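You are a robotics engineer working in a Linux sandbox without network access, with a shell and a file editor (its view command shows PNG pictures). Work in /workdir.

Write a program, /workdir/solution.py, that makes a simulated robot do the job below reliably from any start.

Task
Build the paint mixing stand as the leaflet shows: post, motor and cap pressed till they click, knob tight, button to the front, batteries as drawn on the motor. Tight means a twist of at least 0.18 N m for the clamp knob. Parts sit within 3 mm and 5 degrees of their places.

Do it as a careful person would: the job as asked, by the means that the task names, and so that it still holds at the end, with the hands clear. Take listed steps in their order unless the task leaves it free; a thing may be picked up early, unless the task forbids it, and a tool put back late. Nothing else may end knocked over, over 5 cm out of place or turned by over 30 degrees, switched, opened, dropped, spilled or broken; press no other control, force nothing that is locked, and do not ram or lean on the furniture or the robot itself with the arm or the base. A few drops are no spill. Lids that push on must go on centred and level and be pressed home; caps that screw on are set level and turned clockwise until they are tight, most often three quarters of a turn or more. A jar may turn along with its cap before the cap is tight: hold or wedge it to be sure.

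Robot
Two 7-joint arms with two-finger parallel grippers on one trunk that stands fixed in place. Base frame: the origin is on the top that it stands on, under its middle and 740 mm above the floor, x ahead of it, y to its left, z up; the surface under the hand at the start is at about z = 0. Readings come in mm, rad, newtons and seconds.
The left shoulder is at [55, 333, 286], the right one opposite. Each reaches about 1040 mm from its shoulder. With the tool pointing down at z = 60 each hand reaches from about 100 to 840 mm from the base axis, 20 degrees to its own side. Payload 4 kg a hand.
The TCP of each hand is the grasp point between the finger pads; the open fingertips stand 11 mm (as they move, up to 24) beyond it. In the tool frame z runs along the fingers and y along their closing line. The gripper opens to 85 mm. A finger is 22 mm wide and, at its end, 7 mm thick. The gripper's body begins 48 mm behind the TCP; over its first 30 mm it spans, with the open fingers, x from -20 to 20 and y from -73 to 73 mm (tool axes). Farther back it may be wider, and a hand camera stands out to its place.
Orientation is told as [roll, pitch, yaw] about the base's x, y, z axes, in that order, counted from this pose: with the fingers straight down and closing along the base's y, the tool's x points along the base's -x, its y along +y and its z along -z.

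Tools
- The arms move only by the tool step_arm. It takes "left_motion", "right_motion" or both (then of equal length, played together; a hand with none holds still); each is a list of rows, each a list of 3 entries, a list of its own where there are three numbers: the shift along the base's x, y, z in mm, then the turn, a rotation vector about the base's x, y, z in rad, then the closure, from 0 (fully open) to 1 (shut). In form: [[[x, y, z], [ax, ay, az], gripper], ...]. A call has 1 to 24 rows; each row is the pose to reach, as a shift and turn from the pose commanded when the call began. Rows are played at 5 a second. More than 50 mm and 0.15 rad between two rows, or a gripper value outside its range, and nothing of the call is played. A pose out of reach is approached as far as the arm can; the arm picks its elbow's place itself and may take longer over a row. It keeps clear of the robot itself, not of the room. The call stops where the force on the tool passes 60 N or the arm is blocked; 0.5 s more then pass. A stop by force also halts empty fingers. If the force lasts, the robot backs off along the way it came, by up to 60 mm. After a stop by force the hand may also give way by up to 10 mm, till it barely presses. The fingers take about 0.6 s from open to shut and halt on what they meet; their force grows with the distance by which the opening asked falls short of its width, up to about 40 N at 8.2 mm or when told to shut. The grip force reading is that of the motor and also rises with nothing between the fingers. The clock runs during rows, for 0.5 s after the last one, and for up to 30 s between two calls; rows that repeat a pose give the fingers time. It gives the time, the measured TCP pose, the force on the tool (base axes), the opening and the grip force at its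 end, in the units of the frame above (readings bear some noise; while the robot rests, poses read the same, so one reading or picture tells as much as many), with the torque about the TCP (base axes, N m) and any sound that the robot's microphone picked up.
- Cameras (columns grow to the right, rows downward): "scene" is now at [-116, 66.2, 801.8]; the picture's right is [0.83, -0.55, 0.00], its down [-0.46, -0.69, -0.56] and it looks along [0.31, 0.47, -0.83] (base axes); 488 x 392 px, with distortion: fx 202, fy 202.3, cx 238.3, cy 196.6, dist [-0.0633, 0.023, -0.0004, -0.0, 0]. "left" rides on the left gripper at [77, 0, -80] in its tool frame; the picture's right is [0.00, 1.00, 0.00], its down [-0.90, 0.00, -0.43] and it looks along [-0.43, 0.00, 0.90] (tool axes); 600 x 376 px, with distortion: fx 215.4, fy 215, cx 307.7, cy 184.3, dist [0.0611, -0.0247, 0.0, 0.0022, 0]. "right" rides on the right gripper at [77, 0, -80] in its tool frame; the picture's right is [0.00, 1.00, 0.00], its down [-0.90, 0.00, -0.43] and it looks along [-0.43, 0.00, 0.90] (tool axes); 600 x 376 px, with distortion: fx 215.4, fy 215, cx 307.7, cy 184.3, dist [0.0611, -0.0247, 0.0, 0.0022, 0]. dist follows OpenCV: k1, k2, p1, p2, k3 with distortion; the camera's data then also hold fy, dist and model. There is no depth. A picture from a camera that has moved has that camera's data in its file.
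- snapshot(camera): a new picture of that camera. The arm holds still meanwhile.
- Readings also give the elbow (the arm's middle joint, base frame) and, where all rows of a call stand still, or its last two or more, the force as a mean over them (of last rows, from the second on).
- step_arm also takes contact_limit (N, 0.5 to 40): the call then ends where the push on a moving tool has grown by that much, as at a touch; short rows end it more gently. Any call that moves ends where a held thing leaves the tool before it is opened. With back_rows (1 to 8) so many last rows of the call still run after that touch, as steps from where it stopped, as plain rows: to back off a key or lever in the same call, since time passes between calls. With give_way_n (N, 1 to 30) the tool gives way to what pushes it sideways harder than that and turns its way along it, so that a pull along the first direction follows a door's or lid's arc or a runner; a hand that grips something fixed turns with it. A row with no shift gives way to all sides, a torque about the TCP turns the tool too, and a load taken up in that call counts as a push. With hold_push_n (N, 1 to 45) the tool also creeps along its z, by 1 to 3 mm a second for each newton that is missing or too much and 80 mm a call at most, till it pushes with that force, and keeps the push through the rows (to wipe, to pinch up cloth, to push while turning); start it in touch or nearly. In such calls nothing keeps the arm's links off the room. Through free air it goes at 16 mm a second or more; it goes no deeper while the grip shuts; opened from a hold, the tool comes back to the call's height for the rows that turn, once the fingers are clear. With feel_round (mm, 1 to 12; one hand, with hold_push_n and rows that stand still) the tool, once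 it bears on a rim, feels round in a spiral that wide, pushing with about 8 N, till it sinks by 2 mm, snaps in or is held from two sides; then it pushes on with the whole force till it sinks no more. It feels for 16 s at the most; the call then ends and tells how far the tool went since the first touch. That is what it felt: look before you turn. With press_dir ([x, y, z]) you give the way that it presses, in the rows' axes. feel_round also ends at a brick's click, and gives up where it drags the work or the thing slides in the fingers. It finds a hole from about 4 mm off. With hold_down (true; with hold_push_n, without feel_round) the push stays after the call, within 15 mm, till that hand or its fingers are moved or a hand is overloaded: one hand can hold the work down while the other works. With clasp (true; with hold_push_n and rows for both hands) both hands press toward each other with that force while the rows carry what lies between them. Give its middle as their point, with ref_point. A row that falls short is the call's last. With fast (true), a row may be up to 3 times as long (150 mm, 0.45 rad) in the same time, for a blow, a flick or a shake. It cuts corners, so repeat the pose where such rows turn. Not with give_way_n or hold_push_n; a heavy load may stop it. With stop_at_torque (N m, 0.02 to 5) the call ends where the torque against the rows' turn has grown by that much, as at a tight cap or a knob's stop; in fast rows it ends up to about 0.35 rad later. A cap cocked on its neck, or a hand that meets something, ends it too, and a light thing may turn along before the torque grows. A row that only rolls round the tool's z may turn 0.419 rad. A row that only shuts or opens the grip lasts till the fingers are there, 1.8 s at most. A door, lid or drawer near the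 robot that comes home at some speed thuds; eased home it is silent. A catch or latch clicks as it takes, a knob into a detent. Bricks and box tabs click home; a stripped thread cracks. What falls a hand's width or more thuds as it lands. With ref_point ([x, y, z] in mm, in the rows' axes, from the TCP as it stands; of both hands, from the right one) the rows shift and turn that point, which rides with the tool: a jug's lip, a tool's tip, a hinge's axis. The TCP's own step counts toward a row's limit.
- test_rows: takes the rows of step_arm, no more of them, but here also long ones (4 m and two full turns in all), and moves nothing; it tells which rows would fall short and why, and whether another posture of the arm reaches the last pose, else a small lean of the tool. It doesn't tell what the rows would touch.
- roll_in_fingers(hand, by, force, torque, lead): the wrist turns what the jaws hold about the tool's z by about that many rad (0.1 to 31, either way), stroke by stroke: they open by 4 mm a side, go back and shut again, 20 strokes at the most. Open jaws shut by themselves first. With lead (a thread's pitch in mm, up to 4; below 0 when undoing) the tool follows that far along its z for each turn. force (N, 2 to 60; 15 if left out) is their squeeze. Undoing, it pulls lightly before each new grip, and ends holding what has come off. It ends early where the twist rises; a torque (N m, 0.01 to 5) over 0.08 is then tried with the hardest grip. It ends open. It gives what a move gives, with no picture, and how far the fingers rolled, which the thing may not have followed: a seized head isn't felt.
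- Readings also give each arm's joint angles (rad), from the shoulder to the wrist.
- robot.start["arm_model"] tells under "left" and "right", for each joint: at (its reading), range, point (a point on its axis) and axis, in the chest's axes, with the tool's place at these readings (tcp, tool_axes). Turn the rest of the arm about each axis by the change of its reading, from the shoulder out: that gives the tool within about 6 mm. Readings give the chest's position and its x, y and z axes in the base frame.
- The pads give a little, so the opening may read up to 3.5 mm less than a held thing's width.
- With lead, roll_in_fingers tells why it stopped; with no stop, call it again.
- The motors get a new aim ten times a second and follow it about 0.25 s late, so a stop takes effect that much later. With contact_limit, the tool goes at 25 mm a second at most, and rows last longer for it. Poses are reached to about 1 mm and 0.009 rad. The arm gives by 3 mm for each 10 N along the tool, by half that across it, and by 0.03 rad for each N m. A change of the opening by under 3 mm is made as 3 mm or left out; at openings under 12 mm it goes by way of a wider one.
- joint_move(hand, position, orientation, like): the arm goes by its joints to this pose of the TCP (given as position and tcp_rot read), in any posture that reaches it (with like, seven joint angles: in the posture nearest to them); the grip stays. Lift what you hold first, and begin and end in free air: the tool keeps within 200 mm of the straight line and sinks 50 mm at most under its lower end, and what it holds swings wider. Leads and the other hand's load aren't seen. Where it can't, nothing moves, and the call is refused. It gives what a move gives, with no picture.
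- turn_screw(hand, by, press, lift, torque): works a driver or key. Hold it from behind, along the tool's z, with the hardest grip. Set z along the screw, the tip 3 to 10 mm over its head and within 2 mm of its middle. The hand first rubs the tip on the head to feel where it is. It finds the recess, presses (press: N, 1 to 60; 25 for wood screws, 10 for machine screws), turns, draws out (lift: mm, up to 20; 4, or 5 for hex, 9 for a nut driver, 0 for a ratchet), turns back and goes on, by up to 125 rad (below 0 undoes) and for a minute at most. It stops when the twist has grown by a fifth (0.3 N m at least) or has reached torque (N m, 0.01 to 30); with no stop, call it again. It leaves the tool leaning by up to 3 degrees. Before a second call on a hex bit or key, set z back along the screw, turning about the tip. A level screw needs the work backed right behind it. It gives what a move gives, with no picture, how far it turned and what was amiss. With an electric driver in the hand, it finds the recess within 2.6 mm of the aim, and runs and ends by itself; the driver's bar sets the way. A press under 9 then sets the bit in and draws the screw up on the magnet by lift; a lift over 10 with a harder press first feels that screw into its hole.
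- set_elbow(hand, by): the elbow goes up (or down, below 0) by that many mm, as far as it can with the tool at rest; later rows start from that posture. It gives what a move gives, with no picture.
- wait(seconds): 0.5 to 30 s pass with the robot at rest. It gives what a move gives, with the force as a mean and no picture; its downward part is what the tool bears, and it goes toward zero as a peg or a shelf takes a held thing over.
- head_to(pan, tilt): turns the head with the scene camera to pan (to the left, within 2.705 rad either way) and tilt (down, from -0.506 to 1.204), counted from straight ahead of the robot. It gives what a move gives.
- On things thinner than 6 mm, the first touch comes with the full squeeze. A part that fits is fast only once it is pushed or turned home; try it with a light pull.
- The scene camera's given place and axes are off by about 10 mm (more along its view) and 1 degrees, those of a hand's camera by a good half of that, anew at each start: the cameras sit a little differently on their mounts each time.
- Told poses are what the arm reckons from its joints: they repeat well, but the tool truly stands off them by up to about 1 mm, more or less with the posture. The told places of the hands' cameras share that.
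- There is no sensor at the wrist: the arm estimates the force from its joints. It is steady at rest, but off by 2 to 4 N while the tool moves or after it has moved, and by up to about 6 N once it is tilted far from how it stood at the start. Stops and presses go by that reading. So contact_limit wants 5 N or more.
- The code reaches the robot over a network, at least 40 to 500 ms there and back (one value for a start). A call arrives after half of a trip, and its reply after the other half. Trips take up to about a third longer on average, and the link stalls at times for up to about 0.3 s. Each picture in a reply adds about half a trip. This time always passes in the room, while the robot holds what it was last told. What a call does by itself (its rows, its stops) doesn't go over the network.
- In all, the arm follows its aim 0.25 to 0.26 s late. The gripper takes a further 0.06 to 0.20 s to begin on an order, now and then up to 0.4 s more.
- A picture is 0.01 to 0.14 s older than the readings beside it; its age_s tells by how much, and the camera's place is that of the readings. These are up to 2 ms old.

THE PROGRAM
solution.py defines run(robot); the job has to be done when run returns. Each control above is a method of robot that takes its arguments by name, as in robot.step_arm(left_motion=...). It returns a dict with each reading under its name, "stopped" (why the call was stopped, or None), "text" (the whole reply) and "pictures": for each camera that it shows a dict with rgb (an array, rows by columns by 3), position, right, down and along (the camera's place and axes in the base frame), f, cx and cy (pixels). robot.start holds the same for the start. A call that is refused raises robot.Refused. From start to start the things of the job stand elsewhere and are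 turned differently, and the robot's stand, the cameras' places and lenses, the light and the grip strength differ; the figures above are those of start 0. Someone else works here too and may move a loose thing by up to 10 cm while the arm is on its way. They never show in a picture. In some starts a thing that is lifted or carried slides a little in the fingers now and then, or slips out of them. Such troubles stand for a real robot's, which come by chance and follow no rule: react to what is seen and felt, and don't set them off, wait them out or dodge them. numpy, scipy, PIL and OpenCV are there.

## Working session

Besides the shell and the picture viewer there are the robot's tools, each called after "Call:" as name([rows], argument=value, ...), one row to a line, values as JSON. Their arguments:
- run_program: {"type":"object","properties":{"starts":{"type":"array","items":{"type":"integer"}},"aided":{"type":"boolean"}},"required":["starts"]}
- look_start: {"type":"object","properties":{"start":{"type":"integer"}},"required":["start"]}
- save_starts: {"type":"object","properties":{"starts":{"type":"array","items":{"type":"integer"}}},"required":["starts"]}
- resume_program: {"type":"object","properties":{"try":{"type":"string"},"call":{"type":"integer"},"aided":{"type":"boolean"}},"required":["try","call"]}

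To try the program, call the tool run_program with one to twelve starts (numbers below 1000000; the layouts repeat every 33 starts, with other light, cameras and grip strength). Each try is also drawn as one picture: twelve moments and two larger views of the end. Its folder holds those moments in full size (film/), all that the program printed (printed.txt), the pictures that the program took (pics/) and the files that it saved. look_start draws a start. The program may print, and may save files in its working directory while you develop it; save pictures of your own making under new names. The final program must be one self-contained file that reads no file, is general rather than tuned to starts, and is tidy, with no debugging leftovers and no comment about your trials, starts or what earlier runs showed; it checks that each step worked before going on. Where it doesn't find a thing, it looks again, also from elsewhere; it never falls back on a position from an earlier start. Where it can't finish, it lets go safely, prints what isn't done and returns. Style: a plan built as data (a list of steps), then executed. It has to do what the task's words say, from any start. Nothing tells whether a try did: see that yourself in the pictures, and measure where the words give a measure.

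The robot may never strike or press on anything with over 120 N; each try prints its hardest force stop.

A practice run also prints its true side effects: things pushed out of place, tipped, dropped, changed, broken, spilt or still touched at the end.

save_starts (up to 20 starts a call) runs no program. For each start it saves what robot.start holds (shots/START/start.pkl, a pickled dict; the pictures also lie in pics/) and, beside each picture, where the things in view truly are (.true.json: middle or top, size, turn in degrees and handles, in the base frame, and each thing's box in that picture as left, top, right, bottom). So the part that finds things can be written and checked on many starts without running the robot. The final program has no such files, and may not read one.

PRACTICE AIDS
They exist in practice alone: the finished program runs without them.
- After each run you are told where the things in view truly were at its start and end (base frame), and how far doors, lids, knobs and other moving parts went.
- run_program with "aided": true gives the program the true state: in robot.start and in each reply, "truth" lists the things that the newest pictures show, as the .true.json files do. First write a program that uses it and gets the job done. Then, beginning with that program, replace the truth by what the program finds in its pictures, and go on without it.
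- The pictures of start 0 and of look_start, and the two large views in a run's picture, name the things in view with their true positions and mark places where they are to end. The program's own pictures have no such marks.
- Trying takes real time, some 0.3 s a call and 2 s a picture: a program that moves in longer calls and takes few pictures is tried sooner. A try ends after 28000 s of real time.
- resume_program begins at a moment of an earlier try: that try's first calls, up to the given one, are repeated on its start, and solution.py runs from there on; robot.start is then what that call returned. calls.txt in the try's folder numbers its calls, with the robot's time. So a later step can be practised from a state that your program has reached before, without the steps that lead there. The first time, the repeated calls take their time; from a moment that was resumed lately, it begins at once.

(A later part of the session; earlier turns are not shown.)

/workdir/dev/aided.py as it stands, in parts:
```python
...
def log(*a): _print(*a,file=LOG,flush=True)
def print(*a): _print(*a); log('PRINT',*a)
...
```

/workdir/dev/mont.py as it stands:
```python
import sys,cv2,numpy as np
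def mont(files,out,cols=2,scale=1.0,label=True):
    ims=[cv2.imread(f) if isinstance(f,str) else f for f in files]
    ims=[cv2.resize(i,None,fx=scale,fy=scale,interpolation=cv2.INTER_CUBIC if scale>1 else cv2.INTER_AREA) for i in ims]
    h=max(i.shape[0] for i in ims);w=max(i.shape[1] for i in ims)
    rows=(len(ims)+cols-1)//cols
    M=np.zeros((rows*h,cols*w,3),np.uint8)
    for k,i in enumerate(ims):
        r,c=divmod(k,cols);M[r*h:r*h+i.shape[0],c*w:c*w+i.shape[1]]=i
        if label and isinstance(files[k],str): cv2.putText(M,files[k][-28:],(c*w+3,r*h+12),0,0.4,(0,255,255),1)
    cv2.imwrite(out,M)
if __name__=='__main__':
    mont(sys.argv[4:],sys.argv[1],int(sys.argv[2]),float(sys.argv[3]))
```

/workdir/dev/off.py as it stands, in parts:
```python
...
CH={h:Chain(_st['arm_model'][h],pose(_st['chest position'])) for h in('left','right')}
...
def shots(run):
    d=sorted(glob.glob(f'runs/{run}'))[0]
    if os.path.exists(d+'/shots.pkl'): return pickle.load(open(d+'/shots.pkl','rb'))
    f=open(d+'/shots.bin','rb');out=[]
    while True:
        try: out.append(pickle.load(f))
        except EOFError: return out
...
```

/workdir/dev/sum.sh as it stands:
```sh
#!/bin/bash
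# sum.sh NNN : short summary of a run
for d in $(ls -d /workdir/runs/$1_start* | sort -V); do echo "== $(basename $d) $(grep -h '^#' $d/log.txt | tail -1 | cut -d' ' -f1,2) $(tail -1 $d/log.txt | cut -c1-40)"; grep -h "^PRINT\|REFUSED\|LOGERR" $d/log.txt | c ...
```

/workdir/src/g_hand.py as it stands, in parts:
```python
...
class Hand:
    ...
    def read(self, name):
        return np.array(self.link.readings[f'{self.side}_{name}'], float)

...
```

```bash
cd /workdir && dev/sum.sh 020 && grep -n "CHECKPOINT knob" -A75 runs/020_start12/log.txt | cut -c1-260
```

```text
== 020_start2 #333 t1008 END cpu 64 rss 244
1 The paint mixing stand is built.
== 020_start3 #402 t1094 END cpu 99 rss 240
1 arm: the arm stays 4.5 mm over its seat
1 knob: the knob has shifted in the fingers
1 The paint mixing stand is built.
== 020_start4 #437 t972 END cpu 81 rss 242
1 motor: the motor is not held as it should be
1 The paint mixing stand is built.
== 020_start9 #367 t1016 END cpu 75 rss 239
1 right battery: a move was stopped: stopped in row 3 (right hand): the held thing left the tool; the commanded pose is now th
1 The paint mixing stand is built.
== 020_start12 #393 t982 END cpu 81 rss 279
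1 knob: the knob does not get tight
1 knob: the knob is not where it was
6 knob: the knob is not to be seen
1 Not done: knob, whisk, motor, left battery, right battery, cap
== 020_start15 #475 t1063 END cpu 96 rss 239
1 The paint mixing stand is built.
227:CHECKPOINT knob 200 cpu 60
228-PLAN knob  l45/45:2.5 r0/0:3.0 2s
229-#201 t466 step_ r 13  [ 515.  -191.4  308.8] [ 0.6 -0.3 47. ] F [0.8 0.5 0.5] w 84.8 0.0
230-#202 t470 step_ r 13  [ 319.8 -600.2  389.1] [ 0.3  0.  -3.9] F [0.7 0.  1.6] w 84.8 0.1
231-#203 t473 joint r   [ 319.7 -600.   390. ] [ 0.1  0.2 -3.8] F [0.3 1.4 2.3] w 84.8 0.1
232-#204 t478 step_ l 17  [208.7 368.4  80.3] [   0.2  -45.2 -165.8] F [-1.7  0.4 -0.4] w 44.4 0.1
233-  [49] SEE knob [144.4 351.6   9.5] y-166.2 l0.0 0.74/30 0.75/30 TRUE [144.0, 352.0, 10.0] -113.0 0 0.0
234-#206 t481 step_ l 3 {'contact_limit': 9} [178.2 360.2  48.8] [   0.1  -45.1 -166.3] F [ 0.6  0.7 -0.9] w 44.4 0.0
235-  [50] SEE knob [144.2 351.7   9.5] y-166.6 l0.0 0.72/37 0.78/40 TRUE [144.0, 352.0, 10.0] -113.0 0 0.0
236-#208 t483 step_ l 3 {'contact_limit': 9} [158.  354.6  27. ] [   0.1  -45.1 -166.8] F [ 0.1  0.3 -1.3] w 44.4 0.1
237-#209 t485 step_ l 2  [158.1 354.5  27.3] [   0.2  -45.1 -166.8] F [ 0.2  0.3 -1. ] w 30.0 48.7
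238-#210 t486 step_ l 3  [157.3 354.6  58. ] [   0.1  -45.1 -166.8] F [ 0.4  0.8 -0.9] w 30.0 48.5
239-  [51] HELD knob [143.8 351.2  39.8] y-166.6 l0.4 0.62 0.61 0.38 0.61 slid [0.  0.2 0.4] [-0.  -0.3 -0.1] TRUE [144.0, 351.0, 40.0] -113.0 0 30.0
240-#212 t491 step_ l 16  [426.3 171.4 332.6] [  12.9   -5.8 -178.7] F [0.2 2.3 0.2] w 30.0 48.4
241-#213 t495 step_ l 16  [385.3 -91.1  57.8] [ -0.1 -44.6 -90. ] F [-0.6  1.1  0.5] w 30.0 48.8
242-  [52] HELD knob [ 385.5 -104.8   39.3] y-90.1 l0.6 0.62 0.62 0.38 0.63 slid [-0.   0.2  0.5] [-0.1  0.2  0.2] TRUE [385.0, -105.0, 40.0] -37.0 0 30.0
243-#215 t498 step_ l 3 {'contact_limit': 8} [384.9 -91.2  33.3] [  0.1 -45.2 -89.8] F [0.  1.5 0.3] w 30.0 49.0
244-#216 t500 step_ l 6 {'contact_limit': 5} [385.2 -91.   27.5] [ -0.4 -45.4 -89.5] F [-0.1  1.6  2.9] w 30.0 47.8
245-#217 t501 step_ l 2  [385.3 -91.   26.5] [ -0.7 -45.  -89.3] F [0.5 1.9 0.2] w 44.0 0.0
246-#218 t503 step_ l 5  [385.4 -37.5  79.7] [ -0.6 -45.  -89.3] F [0.1 0.9 0. ] w 44.0 0.0
247-  [53] SEE knob [ 386.2 -104.9    9.5] y-90.5 l0.0 0.74/30 0.77/32 TRUE [385.0, -105.0, 10.0] -37.0 0 0.0
248-PLAN knob  r0/0:3.0 0s
249-#220 t506 step_ l 5  [384.7 -37.2 199.5] [ -0.4 -45.  -89.6] F [-0.4  0.5  0.2] w 44.0 0.1
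250-#221 t509 step_ l 13  [486.5 394.4 295.1] [ 19.7 -24.5 -98.5] F [-1.   1.2 -0.2] w 85.3 0.2
251-#222 t514 step_ l 13  [150.8 689.5 390.3] [  0.    0.  -72.4] F [ 0.3  0.3 -0.7] w 85.3 0.1
252-#223 t518 step_ r 20  [ 457.2 -370.1  289.5] [  0.3  -0.2 133. ] F [-1.4  0.6  1.2] w 44.8 0.0
253-#224 t523 step_ r 20  [ 386.8 -105.3  195. ] [  0.   -0.1 -90.3] F [0.7 2.5 1.8] w 44.8 0.1
254-#225 t525 step_ r 4  [ 385.8 -104.8  104.9] [ -0.2  -0.2 -90.8] F [1.  0.6 1.7] w 44.8 0.0
255-  [54] SEE knob [ 384.8 -106.1    9.5] y-93.0 l0.0 0.88/34 0.90/34 TRUE [385.0, -105.0, 10.0] -37.0 0 0.0
256-#227 t528 step_ r 3 {'contact_limit': 9} [ 384.8 -106.3   60.1] [ -0.3  -0.2 -92.9] F [0.2 1.2 3.2] w 44.8 0.0
257-  [55] SEE knob [ 384.8 -105.9    9.5] y-94.5 l0.0 0.85/40 0.85/40 TRUE [385.0, -105.0, 10.0] -37.0 0 0.0
258-#229 t530 step_ r 3 {'contact_limit': 9} [ 384.9 -105.7   30.2] [  0.   -0.1 -94.5] F [0.1 0.3 1.6] w 44.8 0.0
259-#230 t532 step_ r 2  [ 385.  -105.7   30.5] [  0.1  -0.1 -94.5] F [0.3 0.2 2. ] w 30.4 49.1
260-#231 t533 step_ r 3  [ 384.8 -106.1   60.3] [  0.1  -0.1 -94.5] F [0.8 0.1 0.2] w 30.4 48.6
261-  [56] HELD knob [ 385.1 -106.3   39.5] y-94.8 l1.1 0.76 0.72 0.55 0.77 slid [0.3 0.2 0.1] [-0.2 -1.   0.3] TRUE [385.0, -105.0, 40.0] -37.0 0 30.0
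262-#233 t536 step_ r 7  [ 385.1 -105.8  255.8] [  0.1  -0.1 -94.5] F [-0.5  0.1  0.4] w 30.4 48.4
263-#234 t542 step_ r 22  [245.1 234.4 202.2] [ -0.2   1.1 135.3] F [0.9 1.8 2.5] w 30.4 48.2
264-#235 t543 step_ r 3  [244.  234.8 220. ] [ -0.2   1.1 134.9] F [-0.7  0.  -0.6] w 30.4 48.6
265-#236 t544 step_ r 4  [217.  206.1 219.7] [ -0.3   1.1 134.9] F [1.8 0.4 1.6] w 30.4 48.9
266-  [57] HELD knob [216.9 205.7 199. ] y134.6 l2.4 0.65 0.61 0.39 0.64 slid [-0.7  0.4 -0. ] [-0.2  1.3  0.3] TRUE [217.0, 207.0, 199.0] -168.0 1 189.0
267-#238 t547 step_ r 6  [272.6 263.5 219.2] [ -0.2   1.1 135.2] F [-1.1 -1.3  2.2] w 30.4 49.3
268-  [58] HELD knob [272.5 263.1 198.5] y134.9 l2.2 0.67 0.62 0.43 0.66 slid [-0.6  0.3  0. ] [-0.2  1.1  0.3] TRUE [273.0, 264.0, 199.0] -167.0 1 189.0
269-  [58] STAND 2 0.81 base [-0.1 -0.3 -0.2] l0.0/0 arm [-0.2 -0.9 -0.1] l3.1/3 post [-0.1 -1.3 -0.2] l0.2/0
270-#240 t550 step_ r 7  [245.4 233.7 191.4] [ -0.2  -1.  135.3] F [-0.6  0.9  2.7] w 30.4 49.4
271-  [59] HELD knob [244.7 233.8 170.8] y135.0 l0.3 0.64 0.60 0.24 0.63 slid [-0.6  0.4 -0.1] [-0.2  1.4  0.3] TRUE [245.0, 235.0, 171.0] -167.0 1 161.0
272-  [59] STAND 3 0.80 base [-0.1 -0.3 -0.2] l0.0/0 arm [-0.1 -0.9 -0.1] l3.0/3 post [-0.  -1.3 -0.3] l0.1/0
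273-#242 t552 step_ r 3  [245.6 233.2 187.9] [ -0.4  -1.5 134.8] F [-0.3 -0.2  2.6] w 30.4 48.7
274-#243 t554 step_ r 6 {'contact_limit': 6} [245.9 233.5 180.1] [ -0.4  -1.5 134.8] F [ 1.2 -0.3  2.2] w 30.4 48.6
275-#244 t556 step_ r 5 {'contact_limit': 6} [245.5 233.3 178.9] [ -0.2  -1.5 134.8] F [1.4 0.2 3.5] w 30.4 48.9 stopped in row 4 (right 
276-  hold_on knob proud 6.4 off [-0.1 -0.1]
277-  enter knob proud 6.4 off [-0.1 -0.1]
278-#245 t558 step_ r 8 {'hold_push_n': 5} [245.5 233.2 178.9] [ -0.2  -1.5 134.8] F [1.7 0.9 3.7] w 30.4 49.3
279-  hold_on knob proud 6.4 off [-0.1 -0.2]
280-#246 t621 roll_ r  {'by': 8, 'force': 20, 'torque': 0.33, 'lead': 1.0} [259.7 248.4 177.2] [ 1.  -0.8 44.8] F [-1.6  1.5  1.8] w 45.6 0.0 fingers rolled: 6.824 strokes: 7
281-#247 t623 step_ r 4  [245.3 233.4 177.3] [ 0.  -0.1 44.5] F [-1.   1.9  2.5] w 45.6 0.1
282-#248 t625 roll_ r  {'by': 8, 'force': 20, 'torque': 0.33, 'lead': 1.0} [240.7 230.7 177.4] [ 0.   0.  44.6] F [0.8 0.7 0.9] w 0.0 36.6 fingers rolled: 0.0 strokes: 0 stopped: the grip shut on nothing
283-#249 t626 step_ r 3  [241.5 231.9 178.1] [ 0.1  0.5 44.6] F [-7.  -6.3  3.6] w 0.0 39.1
284-#250 t628 roll_ r  {'by': 8, 'force': 20, 'torque': 0.33, 'lead': 1.0} [241.5 230.3 178.3] [ 0.   0.  44.6] F [-0.5  0.1  0.5] w 0.0 36.7 fingers rolled: 0.0 strokes: 0 stopped: the jaws are shut, and hold nothing
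285-#251 t630 step_ r 3  [241.2 232.5 178.1] [ 0.1  0.6 44.1] F [-6.7 -6.6  3. ] w 0.0 39.2
286-#252 t663 roll_ r  {'by': 8, 'force': 20, 'torque': 0.33, 'lead': 1.0} [241.8 230.6 176.6] [  -0.3    0.1 -135.6] F [0.9 0.7 2. ] w 0.0 38.9 fingers rolled: 0.0 strokes: 0 stopped: the grip shut on nothing
287-#253 t664 step_ r 3  [244.5 234.3 176.4] [   0.     0.1 -136. ] F [ 0.1 -0.4  2.8] w 0.0 38.1
288-#254 t667 roll_ r  {'by': 8, 'force': 20, 'torque': 0.33, 'lead': 1.0} [244.6 234.2 176.6] [   0.     0.1 -136. ] F [ 0.2 -0.1  2.6] w 0.0 38.6 fingers rolled: 0.0 strokes: 0 stopped: the jaws are shut, and hold nothing
289-#255 t668 step_ r 2  [244.6 234.2 176.7] [   0.     0.1 -136. ] F [ 0.3 -0.1  2.6] w 0.0 38.7
290-#256 t670 roll_ r  {'by': 8, 'force': 20, 'torque': 0.33, 'lead': 1.0} [244.6 234.2 176.7] [   0.     0.1 -136. ] F [0.3 0.  2.5] w 0.0 38.9 fingers rolled: 0.0 strokes: 0 stopped: the jaws are shut, and hold nothing
291-#257 t672 step_ r 2  [245.3 233.3 176.8] [  -0.1    0.1 -136.5] F [ 0.  -0.1  1.9] w 0.0 38.7
292-#258 t674 roll_ r  {'by': 8, 'force': 20, 'torque': 0.33, 'lead': 1.0} [245.3 233.3 176.6] [   0.     0.1 -136.5] F [0.1 0.  1.9] w 0.0 39.0 fingers rolled: 0.0 strokes: 0 stopped: the jaws are shut, and hold nothing
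293-#259 t675 step_ r 2  [245.3 233.3 176.7] [   0.     0.1 -136.5] F [ 0.  -0.1  1.9] w 0.0 38.5
294-#260 t677 roll_ r  {'by': 8, 'force': 20, 'torque': 0.33, 'lead': 1.0} [245.3 233.3 176.6] [   0.     0.1 -136.5] F [ 0.1 -0.1  1.9] w 0.0 38.1 fingers rolled: 0.0 strokes: 0 stopped: the jaws are shut, and hold nothing
295-#261 t678 step_ r 2  [244.3 233.6 176.7] [  -0.2   -0.4 -137. ] F [0.7 0.  0.9] w 0.0 38.6
296-#262 t681 roll_ r  {'by': 8, 'force': 20, 'torque': 0.33, 'lead': 1.0} [244.3 233.7 176.8] [  -0.2   -0.4 -137. ] F [0.7 0.  0.9] w 0.0 38.7 fingers rolled: 0.0 strokes: 0 stopped: the jaws are shut, and hold nothing
297-#263 t682 step_ r 2  [244.5 233.7 176.7] [   0.3    0.  -137.3] F [ 0.3 -0.5  0.8] w 0.0 38.4
298-#264 t684 roll_ r  {'by': 8, 'force': 20, 'torque': 0.33, 'lead': 1.0} [244.1 233.8 176.8] [   0.2    0.1 -137.3] F [0.8 0.  1.1] w 0.0 37.9 fingers rolled: 0.0 strokes: 0 stopped: the jaws are shut, and hold nothing
299-#265 t686 step_ r 2  [245.1 234.3 177. ] [   0.2    0.  -137.3] F [ 1.3 -0.7  2.2] w 0.0 38.8
300-#266 t688 roll_ r  {'by': 8, 'force': 20, 'torque': 0.33, 'lead': 1.0} [245.1 234.4 177. ] [   0.2    0.  -137.3] F [ 1.3 -0.7  2.2] w 0.0 38.5 fingers rolled: 0.0 strokes: 0 stopped: the jaws are shut, and hold nothing
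301-#267 t689 step_ r 2  [244.7 233.1 178. ] [   0.2    0.1 -137.8] F [ 0.6 -0.7  0.8] w 0.0 38.5
302-#268 t691 roll_ r  {'by': 8, 'force': 20, 'torque': 0.33, 'lead': 1.0} [244.7 233.1 177.7] [   0.2    0.1 -137.8] F [ 0.7 -0.7  0.8] w 0.0 38.5 fingers rolled: 0.0 strokes: 0 stopped: the jaws are shut, and hold nothing
```

```bash
cd /workdir && grep -h "roll_" runs/018_start*/log.txt runs/020_start*/log.txt | grep -v "hold nothing" | cut -c1-330; ls runs/020_start12; sed -n 240,250p runs/020_start12/calls.txt | cut -c1-300; cat dev/off.py
```

```text
#181 t472 roll_ r  {'by': 8, 'force': 20, 'torque': 0.33, 'lead': 1.0} [245.8 233.2 177.8] [  -3.6    0.2 -144. ] F [-0.8 -0.1  1.5] w 44.4 0.1 fingers rolled: 7.994 strokes: 4
#183 t508 roll_ r  {'by': 8, 'force': 20, 'torque': 0.33, 'lead': 1.0} [244.8 234.1 175.8] [ -0.1   0.  117.6] F [1.2 0.8 1.7] w 44.4 0.0 fingers rolled: 7.994 strokes: 4
#185 t553 roll_ r  {'by': 8, 'force': 20, 'torque': 0.33, 'lead': 1.0} [244.4 233.8 176.6] [  -0.6   -0.7 -160.7] F [0.4 0.7 1.3] w 44.4 0.1 fingers rolled: 7.994 strokes: 4
#187 t589 roll_ r  {'by': 8, 'force': 20, 'torque': 0.33, 'lead': 1.0} [244.8 234.1 175.4] [  0.4  -0.2 100.5] F [0.5 0.7 2.6] w 44.4 0.0 fingers rolled: 7.994 strokes: 4
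#189 t629 roll_ r  {'by': 8, 'force': 20, 'torque': 0.33, 'lead': 1.0} [245.1 234.3 175.2] [   0.3    0.2 -165.2] F [ 0.6 -0.2  0.7] w 44.4 0.0 fingers rolled: 5.236 strokes: 4 stopped: the twist at the wrist rose to the torque asked for
#197 t471 roll_ r  {'by': 8, 'force': 20, 'torque': 0.33, 'lead': 1.0} [295.4 184.1 178.2] [  -2.8   -0.4 -129. ] F [ 0.5 -0.2 -0.1] w 44.9 0.1 fingers rolled: 7.994 strokes: 5
#199 t507 roll_ r  {'by': 8, 'force': 20, 'torque': 0.33, 'lead': 1.0} [294.8 185.  177.8] [  0.2  -0.5 132.5] F [-0.8 -1.   0. ] w 44.4 0.1 fingers rolled: 7.994 strokes: 4
#201 t551 roll_ r  {'by': 8, 'force': 20, 'torque': 0.33, 'lead': 1.0} [294.9 185.  176.9] [   1.     0.7 -146.2] F [-0.6  0.1  1.3] w 44.9 0.1 fingers rolled: 7.994 strokes: 4
#203 t587 roll_ r  {'by': 8, 'force': 20, 'torque': 0.33, 'lead': 1.0} [295.1 184.6 176. ] [  0.4  -0.2 115. ] F [-0.2 -0.5  0.6] w 44.4 0.1 fingers rolled: 7.994 strokes: 4
#205 t627 roll_ r  {'by': 8, 'force': 20, 'torque': 0.33, 'lead': 1.0} [295.2 184.6 175.9] [   0.2    0.  -178. ] F [-0.3  0.2  1.2] w 44.9 0.1 fingers rolled: 5.76 strokes: 4 stopped: the twist at the wrist rose to the torque asked for
#160 t388 roll_ l  {'by': 8, 'force': 20, 'torque': 0.33, 'lead': 1.0} [296.1 186.2 177.8] [ -3.4  -0.7 -52.8] F [ 0.1  1.  -0.1] w 45.6 0.1 fingers rolled: 7.994 strokes: 4
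#162 t433 roll_ l  {'by': 8, 'force': 20, 'torque': 0.33, 'lead': 1.0} [294.8 185.8 175.5] [ 0.1 -0.5 29. ] F [-0.1  1.1  0.2] w 44.4 0.0 fingers rolled: 7.994 strokes: 4
#164 t468 roll_ l  {'by': 8, 'force': 20, 'torque': 0.33, 'lead': 1.0} [295.2 185.5 174.4] [  0.4   0.4 -69.3] F [-0.1  0.2  0.1] w 44.4 0.0 fingers rolled: 7.994 strokes: 4
#166 t513 roll_ l  {'by': 8, 'force': 20, 'torque': 0.33, 'lead': 1.0} [294.7 185.4 173.2] [ 0.8  0.  12.1] F [-0.7  1.   0.2] w 44.4 0.1 fingers rolled: 7.994 strokes: 4
#168 t552 roll_ l  {'by': 8, 'force': 20, 'torque': 0.33, 'lead': 1.0} [294.9 185.8 171.4] [ 0.3  0.4 59.2] F [ 0.5 -0.8 -0.5] w 44.4 0.0 fingers rolled: 5.253 strokes: 5 stopped: the twist at the wrist rose to the torque asked for
#164 t421 roll_ r  {'by': 8, 'force': 20, 'torque': 0.33, 'lead': 1.0} [294.4 185.9 175.3] [   2.1    0.6 -142.7] F [ 0.4  0.6 -0.7] w 44.5 0.1 fingers rolled: 7.994 strokes: 4
#166 t457 roll_ r  {'by': 8, 'force': 20, 'torque': 0.33, 'lead': 1.0} [295.3 184.8 175.6] [  0.3   0.2 118.3] F [-0.6  1.9 -0.3] w 44.5 0.0 fingers rolled: 7.994 strokes: 4
#168 t501 roll_ r  {'by': 8, 'force': 20, 'torque': 0.33, 'lead': 1.0} [294.8 185.1 175. ] [   0.5    0.2 -159.9] F [-0.4 -0.6  0.1] w 44.5 0.1 fingers rolled: 7.994 strokes: 4
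#170 t536 roll_ r  {'by': 8, 'force': 20, 'torque': 0.33, 'lead': 1.0} [294.9 184.8 174.2] [ -0.8   0.1 100.8] F [ 1.1  0.6 -0.4] w 44.5 0.1 fingers rolled: 7.994 strokes: 4
#172 t576 roll_ r  {'by': 8, 'force': 20, 'torque': 0.33, 'lead': 1.0} [295.3 185.1 174.4] [  -0.3   -0.1 -174.8] F [0.8 1.1 0.2] w 44.5 0.0 fingers rolled: 5.411 strokes: 4 stopped: the twist at the wrist rose to the torque asked for
#183 t408 roll_ r  {'by': 8, 'force': 20, 'torque': 0.33, 'lead': 1.0} [295.1 285.7 178.2] [  1.7   0.1 126.5] F [0.  0.3 2.9] w 45.2 0.0 fingers rolled: 7.994 strokes: 4
#185 t455 roll_ r  {'by': 8, 'force': 20, 'torque': 0.33, 'lead': 1.0} [295.  285.5 177.7] [   0.1   -0.1 -151.7] F [ 0.  -1.8  1.3] w 45.2 0.1 fingers rolled: 7.994 strokes: 4
#187 t491 roll_ r  {'by': 8, 'force': 20, 'torque': 0.33, 'lead': 1.0} [295.8 285.6 175.5] [  0.3  -0.2 110.4] F [-0.4  0.3  0.6] w 45.2 0.0 fingers rolled: 7.994 strokes: 4
#189 t536 roll_ r  {'by': 8, 'force': 20, 'torque': 0.33, 'lead': 1.0} [295.7 286.  173.1] [   1.     0.5 -168. ] F [-2.2  1.2  1.1] w 45.2 0.0 fingers rolled: 7.994 strokes: 4
#191 t577 roll_ r  {'by': 8, 'force': 20, 'torque': 0.33, 'lead': 1.0} [294.8 286.  173.1] [  0.3  -0.2 -80.7] F [-0.1  0.3  1.7] w 44.8 0.1 fingers rolled: 5.672 strokes: 5 stopped: the twist at the wrist rose to the torque asked for
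#243 t601 roll_ l  {'by': 8, 'force': 20, 'torque': 0.33, 'lead': 1.0} [295.3 183.4 178.2] [ 4.2  0.5 36.5] F [-2.5 -2.2  0.3] w 44.8 0.1 fingers rolled: 7.994 strokes: 4
#245 t647 roll_ l  {'by': 8, 'force': 20, 'torque': 0.33, 'lead': 1.0} [295.1 184.2 176.5] [ -0.2   0.9 118.8] F [-0.4 -0.6 -0.7] w 44.4 0.0 fingers rolled: 7.994 strokes: 4
#247 t685 roll_ l  {'by': 8, 'force': 20, 'torque': 0.33, 'lead': 1.0} [294.7 184.4 175.8] [ 0.8  0.  20.9] F [-1.7 -1.3  0. ] w 44.4 0.0 fingers rolled: 7.994 strokes: 4
#249 t721 roll_ l  {'by': 8, 'force': 20, 'torque': 0.33, 'lead': 1.0} [294.8 184.8 174.8] [  0.    0.2 -77.2] F [-0.9  0.  -0.3] w 44.4 0.0 fingers rolled: 7.994 strokes: 4
#251 t762 roll_ l  {'by': 8, 'force': 20, 'torque': 0.33, 'lead': 1.0} [294.8 184.3 174.3] [ 0.6  0.5 14.7] F [-2.2 -0.9  0.2] w 44.4 0.1 fingers rolled: 5.515 strokes: 4 stopped: the twist at the wrist rose to the torque asked for
#246 t621 roll_ r  {'by': 8, 'force': 20, 'torque': 0.33, 'lead': 1.0} [259.7 248.4 177.2] [ 1.  -0.8 44.8] F [-1.6  1.5  1.8] w 45.6 0.0 fingers rolled: 6.824 strokes: 7
#248 t625 roll_ r  {'by': 8, 'force': 20, 'torque': 0.33, 'lead': 1.0} [240.7 230.7 177.4] [ 0.   0.  44.6] F [0.8 0.7 0.9] w 0.0 36.6 fingers rolled: 0.0 strokes: 0 stopped: the grip shut on nothing
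#252 t663 roll_ r  {'by': 8, 'force': 20, 'torque': 0.33, 'lead': 1.0} [241.8 230.6 176.6] [  -0.3    0.1 -135.6] F [0.9 0.7 2. ] w 0.0 38.9 fingers rolled: 0.0 strokes: 0 stopped: the grip shut on nothing
#202 t428 roll_ r  {'by': 8, 'force': 20, 'torque': 0.33, 'lead': 1.0} [294.2 285.1 178.6] [   0.3   -0.3 -158.3] F [ 1.8  1.8 -0.6] w 44.3 0.1 fingers rolled: 7.994 strokes: 4
#204 t463 roll_ r  {'by': 8, 'force': 20, 'torque': 0.33, 'lead': 1.0} [294.9 284.7 176.5] [ -0.3   0.4 103.4] F [ 2.4  1.4 -1.8] w 44.3 0.2 fingers rolled: 7.994 strokes: 4
#206 t507 roll_ r  {'by': 8, 'force': 20, 'torque': 0.33, 'lead': 1.0} [294.5 285.1 174.7] [   0.1    0.4 -175.3] F [ 1.6  2.6 -2.4] w 44.3 0.0 fingers rolled: 7.994 strokes: 4
#208 t543 roll_ r  {'by': 8, 'force': 20, 'torque': 0.33, 'lead': 1.0} [295.  284.8 172.2] [ 0.1  0.  86.1] F [ 1.1  2.5 -1.6] w 44.3 0.1 fingers rolled: 7.994 strokes: 4
#210 t582 roll_ r  {'by': 8, 'force': 20, 'torque': 0.33, 'lead': 1.0} [294.1 285.3 171.3] [  0.5  -0.1 179.5] F [ 2.1  1.9 -2.1] w 44.3 0.0 fingers rolled: 5.603 strokes: 4 stopped: the twist at the wrist rose to the torque asked for
#159 t446 roll_ r  {'by': 8, 'force': 20, 'torque': 0.33, 'lead': 1.0} [295.5 184.6 177.2] [  -1.3    0.2 -143.6] F [-0.5  0.5 -0.1] w 45.0 0.2 fingers rolled: 7.994 strokes: 4
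#161 t482 roll_ r  {'by': 8, 'force': 20, 'torque': 0.33, 'lead': 1.0} [295.3 184.2 175.8] [ -0.3  -0.3 118.4] F [-0.4  1.3  0.9] w 45.0 0.0 fingers rolled: 7.994 strokes: 4
#163 t527 roll_ r  {'by': 8, 'force': 20, 'torque': 0.33, 'lead': 1.0} [295.6 185.1 175.2] [   0.7   -0.1 -159.9] F [0.7 1.3 1.3] w 44.3 0.1 fingers rolled: 7.994 strokes: 4
#165 t564 roll_ r  {'by': 8, 'force': 20, 'torque': 0.33, 'lead': 1.0} [295.4 185.1 174.4] [  0.7   0.  101.5] F [-0.3  0.8 -0.2] w 44.3 0.1 fingers rolled: 7.994 strokes: 4
#167 t604 roll_ r  {'by': 8, 'force': 20, 'torque': 0.33, 'lead': 1.0} [295.7 185.1 172.9] [   0.6    0.5 -172.8] F [0.8 0.9 0.5] w 44.3 0.1 fingers rolled: 5.411 strokes: 4 stopped: the twist at the wrist rose to the torque asked for
#216 t521 roll_ r  {'by': 8, 'force': 20, 'torque': 0.33, 'lead': 1.0} [295.7 184.4 176.8] [  -1.6   -0.3 -173.7] F [-0.1  1.4 -0.7] w 44.3 0.0 fingers rolled: 7.994 strokes: 4
#218 t558 roll_ r  {'by': 8, 'force': 20, 'torque': 0.33, 'lead': 1.0} [295.7 185.2 175.8] [ 0.2 -0.5 88.1] F [-0.5  1.  -0.2] w 44.3 0.1 fingers rolled: 7.994 strokes: 4
#220 t602 roll_ r  {'by': 8, 'force': 20, 'torque': 0.33, 'lead': 1.0} [295.7 184.9 174.2] [  0.5  -0.2 169.3] F [-0.5  0.9 -1.1] w 44.3 0.0 fingers rolled: 7.994 strokes: 4
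#222 t638 roll_ r  {'by': 8, 'force': 20, 'torque': 0.33, 'lead': 1.0} [295.5 184.9 172.9] [ 0.3 -0.2 70.6] F [-0.1  0.7 -0.6] w 44.3 0.2 fingers rolled: 7.994 strokes: 4
#224 t678 roll_ r  {'by': 8, 'force': 20, 'torque': 0.33, 'lead': 1.0} [295.9 184.8 172.6] [  0.1   0.4 170.9] F [-0.2  1.7 -0.8] w 44.3 0.1 fingers rolled: 5.341 strokes: 4 stopped: the twist at the wrist rose to the torque asked for
#184 t395 roll_ r  {'by': 8, 'force': 20, 'torque': 0.33, 'lead': 1.0} [295.3 285.5 177.6] [  0.4   0.  126.3] F [-2.7  0.2  1.7] w 45.2 0.1 fingers rolled: 7.994 strokes: 4
#186 t440 roll_ r  {'by': 8, 'force': 20, 'torque': 0.33, 'lead': 1.0} [296.1 285.7 176.1] [  -0.2   -0.3 -152. ] F [-1.9  0.1  3. ] w 45.2 0.0 fingers rolled: 7.994 strokes: 4
#188 t476 roll_ r  {'by': 8, 'force': 20, 'torque': 0.33, 'lead': 1.0} [295.6 285.8 174.8] [  0.2  -0.1 109.6] F [-2.5  0.1  1.2] w 45.2 0.1 fingers rolled: 7.994 strokes: 4
#190 t521 roll_ r  {'by': 8, 'force': 20, 'torque': 0.33, 'lead': 1.0} [295.3 285.9 173.9] [   1.    -0.3 -168.1] F [-1.8 -0.6 -0.1] w 45.2 0.0 fingers rolled: 7.994 strokes: 4
#192 t562 roll_ r  {'by': 8, 'force': 20, 'torque': 0.33, 'lead': 1.0} [295.7 285.3 172.5] [  1.   -0.5 -82.1] F [-1.   0.4  1.9] w 45.6 0.1 fingers rolled: 5.672 strokes: 5 stopped: the twist at the wrist rose to the torque asked for
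#178 t448 roll_ l  {'by': 8, 'force': 20, 'torque': 0.33, 'lead': 1.0} [295.3 184.9 176.9] [ 0.7  0.2 35.7] F [-2.1  0.6 -0.5] w 45.1 0.1 fingers rolled: 7.994 strokes: 4
#180 t495 roll_ l  {'by': 8, 'force': 20, 'torque': 0.33, 'lead': 1.0} [294.9 184.5 175.4] [ -0.2   0.1 117.8] F [-0.6 -0.6  0.6] w 45.1 0.0 fingers rolled: 7.994 strokes: 4
#182 t533 roll_ l  {'by': 8, 'force': 20, 'torque': 0.33, 'lead': 1.0} [294.6 184.4 174. ] [ 0.4 -0.3 20. ] F [-1.4 -0.1 -0.4] w 45.1 0.0 fingers rolled: 7.994 strokes: 4
#184 t570 roll_ l  {'by': 8, 'force': 20, 'torque': 0.33, 'lead': 1.0} [295.  184.7 173.1] [  0.1   0.1 -77.8] F [-2.5 -1.6 -0.7] w 45.1 0.0 fingers rolled: 7.994 strokes: 4
#186 t612 roll_ l  {'by': 8, 'force': 20, 'torque': 0.33, 'lead': 1.0} [295.  184.6 172.7] [-0.3 -0.6 -2.8] F [ 0.  -1.3 -0.6] w 45.5 0.0 fingers rolled: 5.515 strokes: 4 stopped: the twist at the wrist rose to the torque asked for
calls.txt
ck_arm.pkl
ck_beaker.pkl
ck_knob.pkl
ck_post.pkl
film
film.png
log.txt
pics
printed.txt
shots.bin
solution.py
240 550.2 s step_arm
241 550.4 s snapshot
242 552.4 s step_arm
243 554.4 s step_arm
244 555.9 s step_arm
245 558.3 s step_arm
246 621.0 s roll_in_fingers
247 622.6 s step_arm
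248 624.8 s roll_in_fingers
249 626.2 s step_arm
250 628.5 s roll_in_fingers
import os;os.environ['OMP_NUM_THREADS']=os.environ['OPENBLAS_NUM_THREADS']='1'
import sys,pickle,glob,json,time
sys.path[:0]=['dev']
from mont import mont
for f in sorted(glob.glob('/workdir/src/[a-y]_*.py')):
    exec(compile(open(f).read(),f,'exec'))
exec(open('dev/truth.py').read())
np.set_printoptions(suppress=True,linewidth=200,precision=2)
KINDS={k.name:k for k in [*NAMES.values(),LEAFLET]}
_st=pickle.load(open('shots/1/start.pkl','rb'))
CH={h:Chain(_st['arm_model'][h],pose(_st['chest position'])) for h in('left','right')}
RGB=True
def shots(run):
    d=sorted(glob.glob(f'runs/{run}'))[0]
    if os.path.exists(d+'/shots.pkl'): return pickle.load(open(d+'/shots.pkl','rb'))
    f=open(d+'/shots.bin','rb');out=[]
    while True:
        try: out.append(pickle.load(f))
        except EOFError: return out
def load(run,idx=None):
    V=[]
    for i,d in enumerate(shots(run)):
        if idx is not None and i not in idx: continue
        if d['rgb'].ndim<3: d['rgb']=cv2.imdecode(d['rgb'],1)
        h=d['hand'];sp=np.concatenate([CH[k].spheres(np.array(d['joints'][k]),k!=h) for k in CH])
        v=View(d,h,d['tools'][h],d['widths'][h],sp);v.tag=f"{i}:{d['tag']}";v.n=i;v.truth=d.get('truth');v.d=d;v.rgb=d['rgb'].astype(np.float32) if RGB else None;V.append(v)
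        v.things=[Thing(KINDS[k],T,f) for k,T,f in d['things']]
        if 'tables' in d:
            v.mount(d['mounts'][h],1.5)
            if h in d['tables']: sort_paints(v,d['tables'][h])
    return V
def truth_things(V):
    ts=list({(t['name'],tuple(t['centre'])):t for v in V for t in v.truth}.values())
    return [Thing(NAMES[t['name']],true_pose(t)) for t in ts if t['name'] in NAMES]
def draw(view,items,k=4,pad=15,box=None,gain=1.4,lines=True,size=None,screens=None,mask=False):
    pts=[];
    for shape,T in items:
        m=mark_edges(view,view.camera,shape,T,2,screens,spacing=2.5)
        if m is not None:
            uv=view.project(apply(T,m.points))[0];pts.append((uv,match(m,uv,0.8)[1]))
    if not pts and box is None: return np.zeros((10,10,3),np.uint8)
    if box is None:
        a=np.concatenate([p[0] for p in pts]);box=[*np.maximum(a.min(0)-pad,0).astype(int),*(a.max(0)+pad).astype(int)]
    im=view.rgb[:,:,::-1].copy()
    if mask: im[view.blocked,2]+=50
    im=im[box[1]:box[3],box[0]:box[2]]
    if size: k=min(size/im.shape[0],size/im.shape[1])
    im=np.clip(255*(im/255.)**(1/gain),0,255).astype(np.uint8)
    im=cv2.resize(im,None,fx=k,fy=k,interpolation=cv2.INTER_CUBIC)
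    if lines:
      for uv,t in pts:
        for p,q in zip((uv-box[:2]+0.5)*k-0.5,t): cv2.circle(im,(int(p[0]*16),int(p[1]*16)),14 if k>1.5 else 6,(0,255,255) if q>0.4 else (0,0,255),-1,cv2.LINE_AA,4)
    im=np.ascontiguousarray(im[::-1,::-1]);cv2.putText(im,getattr(view,'tag',''),(2,12),0,0.4,(255,255,255),1)
    return im
def vec(T): return np.r_[T[:3,3],np.degrees(Rotation.from_matrix(T[:3,:3]).as_rotvec())]
def fitdims(build,dims,free,T,views,sigma,reaches=(5,3,2,2),vs=0.25,per_view=None,screens=None):
    dims=dict(dims);nf=len(free);nv=len(views)
    x=np.zeros(nf+6+3*nv);sc=np.r_[[5]*nf,sigma[:3],np.radians(sigma[3:]),[vs]*(3*nv)];d0=dict(dims)
    def dd(x): return {**d0,**{k:d0[k]+x[i] for i,k in enumerate(free)}}
    def TT(x,j): return shift(*x[nf+6+3*j:nf+9+3*j])@(per_view[j] if per_view else np.eye(4))@T@nudge(x[nf:nf+6])
    for reach in reaches:
        sh=build(**dd(x));M=[mark_edges(v,v.camera,sh,TT(x,j),reach,screens) for j,v in enumerate(views)]
        dE=[(build(**dd(x+np.eye(len(x))[i]*1e-3)).ends-sh.ends)/1e-3 for i in range(nf)];xl=x.copy()
        for spread in np.geomspace(0.7*reach,0.3*reach,5):
            H=np.diag(1/sc**2);g=-x/sc**2;sup=cnt=0
            for j,(v,m) in enumerate(zip(views,M)):
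                if m is None: continue
                def f(x):
                    E=sh.ends[m.edge]+sum((x[i]-xl[i])*dE[i][m.edge] for i in range(nf))
                    return v.pixels(apply(inverse(v.camera)@TT(x,j),E[:,0]+m.along[:,None]*(E[:,1]-E[:,0])))
                uv=f(x);off,tr=match(m,uv,spread);J=np.zeros((len(uv),len(x)))
                for i in list(range(nf+6))+[nf+6+3*j+k for k in range(3)]:
                    d=np.zeros(len(x));d[i]=1e-4;J[:,i]=np.einsum('ij,ij->i',f(x+d)-uv,m.normal)/1e-4
                w=m.weight*tr/0.25;H+=J.T@(J*w[:,None]);g+=J.T@(w*off);sup+=m.weight@match(m,uv,0.8)[1];cnt+=m.weight.sum()
            x=x+np.linalg.solve(H,g)
    s=np.sqrt(np.diag(np.linalg.inv(H)))
    print(' '.join(f'{k}={dd(x)[k]:.2f}({s[i]:.2f})' for i,k in enumerate(free)),'support %.2f'%(sup/cnt))
    P=T@nudge(x[nf:nf+6]);print('  pose',P[:3,3],'yaw %.2f lean %.2f'%(heading(P),lean(P)))
    return dd(x),P,[TT(x,j) for j in range(nv)]
```

View /workdir/runs/020_start12/film.png

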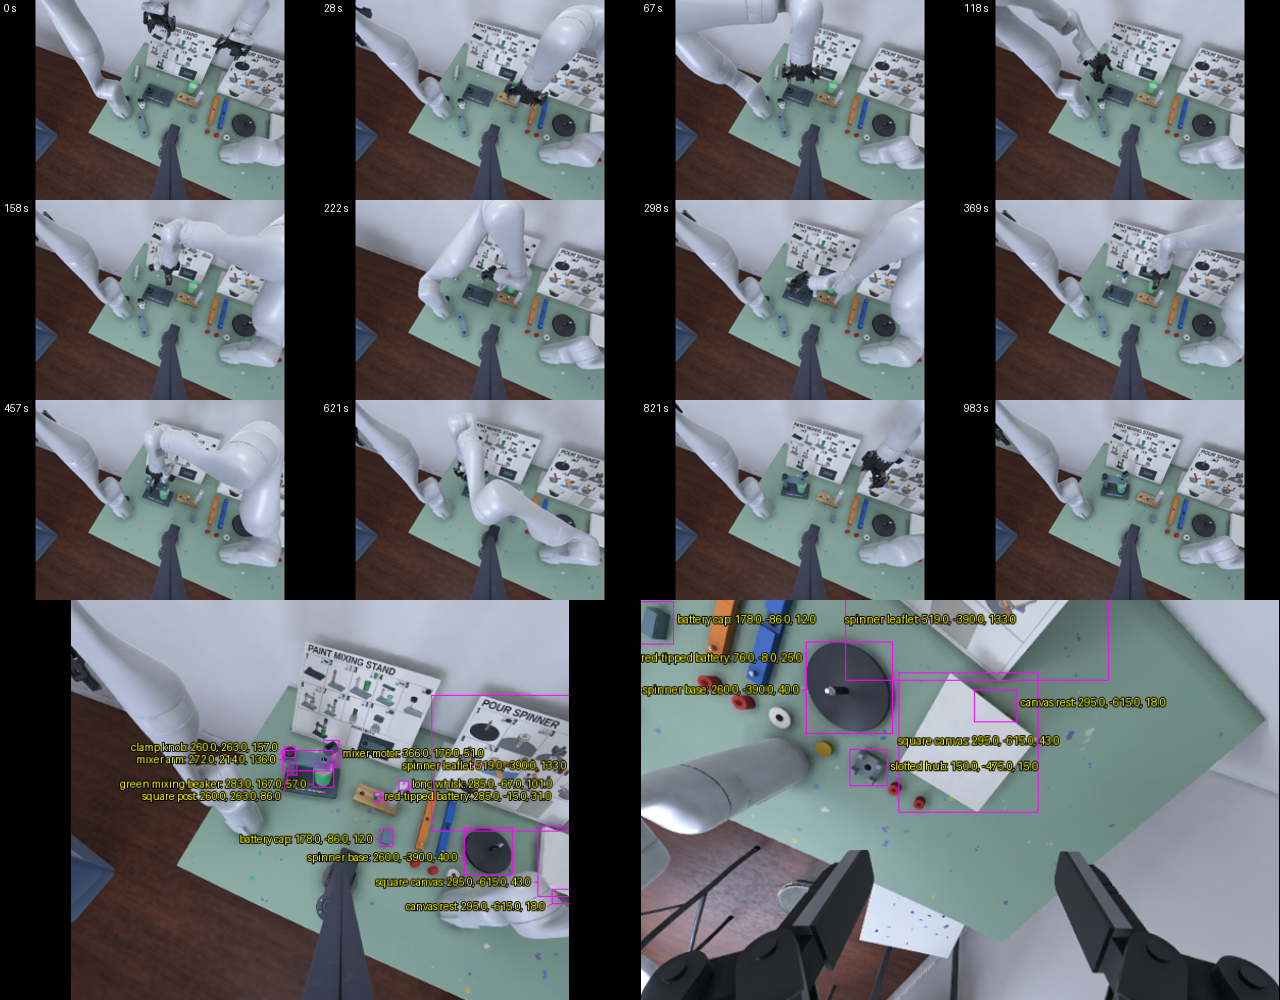

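```bash
cd /workdir && cat > dev/r1.py <<'E'
exec(open('dev/off.py').read())
import re
print(CH['right'].low,CH['right'].high)
for d in sorted(glob.glob('runs/018_start*')+glob.glob('runs/020_start*')):
    L=open(d+'/log.txt').read().split('\n')
    r=[l for l in L if ' roll_ ' in l]
    if not r: continue
    n=int(r[0].split()[0][1:]);side={'l':'left','r':'right'}[r[0].split()[3]]
    S=shots(d[5:])
    b=[s for s in S if int(s['tag'].split()[0])<n][-1];a=[s for s in S if int(s['tag'].split()[0])>n][0]
    print(d[5:],side,np.array(b['joints'][side]),'->',np.array(a['joints'][side]),[l.split('strokes:')[1][:2] for l in r[:6]])
E
python dev/r1.py; ls runs/020_start12/film
```

```text
[-3.05 -2.2  -3.05  0.03 -3.05 -2.04 -3.05] [3.05 2.2  3.05 2.53 3.05 2.04 3.05]
018_start12 right [ 1.2   0.74 -0.05  1.13 -0.01  1.24 -2.02] -> [ 1.23  0.74 -0.06  0.95  0.04  1.46 -1.02] [' 4', ' 4', ' 4', ' 4', ' 4']
018_start19 right [ 1.33  0.71  0.39  1.24 -0.3   1.24 -1.45] -> [ 1.14  0.66 -0.01  1.09  0.01  1.39 -1.11] [' 5', ' 4', ' 4', ' 4', ' 4']
018_start22 left [ 0.15  0.11 -0.4   2.17  0.02  0.88  1.8 ] -> [-0.74  0.14 -1.39  2.04  0.15  1.08  1.39] [' 4', ' 4', ' 4', ' 4', ' 5']
018_start28 right [ 1.24  0.7   0.17  1.22 -0.1   1.23 -1.85] -> [ 1.12  0.65 -0.03  1.11  0.02  1.37 -1.06] [' 4', ' 4', ' 4', ' 4', ' 4']
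018_start4 right [ 1.19  0.99 -0.03  0.62  0.01  1.54 -0.42] -> [ 1.15  0.98 -0.26  0.49  0.23  1.68  0.46] [' 4', ' 4', ' 4', ' 4', ' 5']
018_start9 left [ 1.16  0.13  0.68  2.16 -0.09  0.93  0.35] -> [-0.73  0.38 -1.62  2.02  0.41  1.18  1.81] [' 4', ' 4', ' 4', ' 4', ' 4']
020_start12 right [ 1.06  0.79 -0.39  1.09  0.27  1.29 -2.2 ] -> [ 1.26  0.73  0.01  0.92  0.    1.5  -2.04] [' 7', ' 0', ' 0', ' 0', ' 0', ' 0']
020_start15 right [ 1.07  0.96 -0.36  0.75  0.26  1.44  0.79] -> [ 1.22  0.98  0.05  0.48 -0.04  1.69 -1.2 ] [' 4', ' 4', ' 4', ' 4', ' 4']
020_start2 right [ 1.32  0.7   0.37  1.24 -0.27  1.23 -1.73] -> [ 1.13  0.67 -0.03  1.1   0.03  1.39 -1.04] [' 4', ' 4', ' 4', ' 4', ' 4']
020_start3 right [ 0.83  0.78 -0.62  1.22  0.42  1.26  0.39] -> [ 1.16  0.66  0.03  1.11 -0.01  1.37 -1.29] [' 4', ' 4', ' 4', ' 4', ' 4']
020_start4 right [ 1.2   0.97 -0.02  0.67  0.01  1.5  -0.42] -> [ 1.16  0.98 -0.25  0.5   0.23  1.68  0.43] [' 4', ' 4', ' 4', ' 4', ' 5']
020_start9 left [ 0.66  0.07  0.12  2.2  -0.02  0.85  0.27] -> [-0.74  0.48 -1.74  2.05  0.51  1.21  1.98] [' 4', ' 4', ' 4', ' 4', ' 4']
00_0s.png
01_28s.png
02_67s.png
03_118s.png
04_158s.png
05_222s.png
06_298s.png
07_369s.png
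08_457s.png
09_621s.png
10_821s.png
11_983s.png
```

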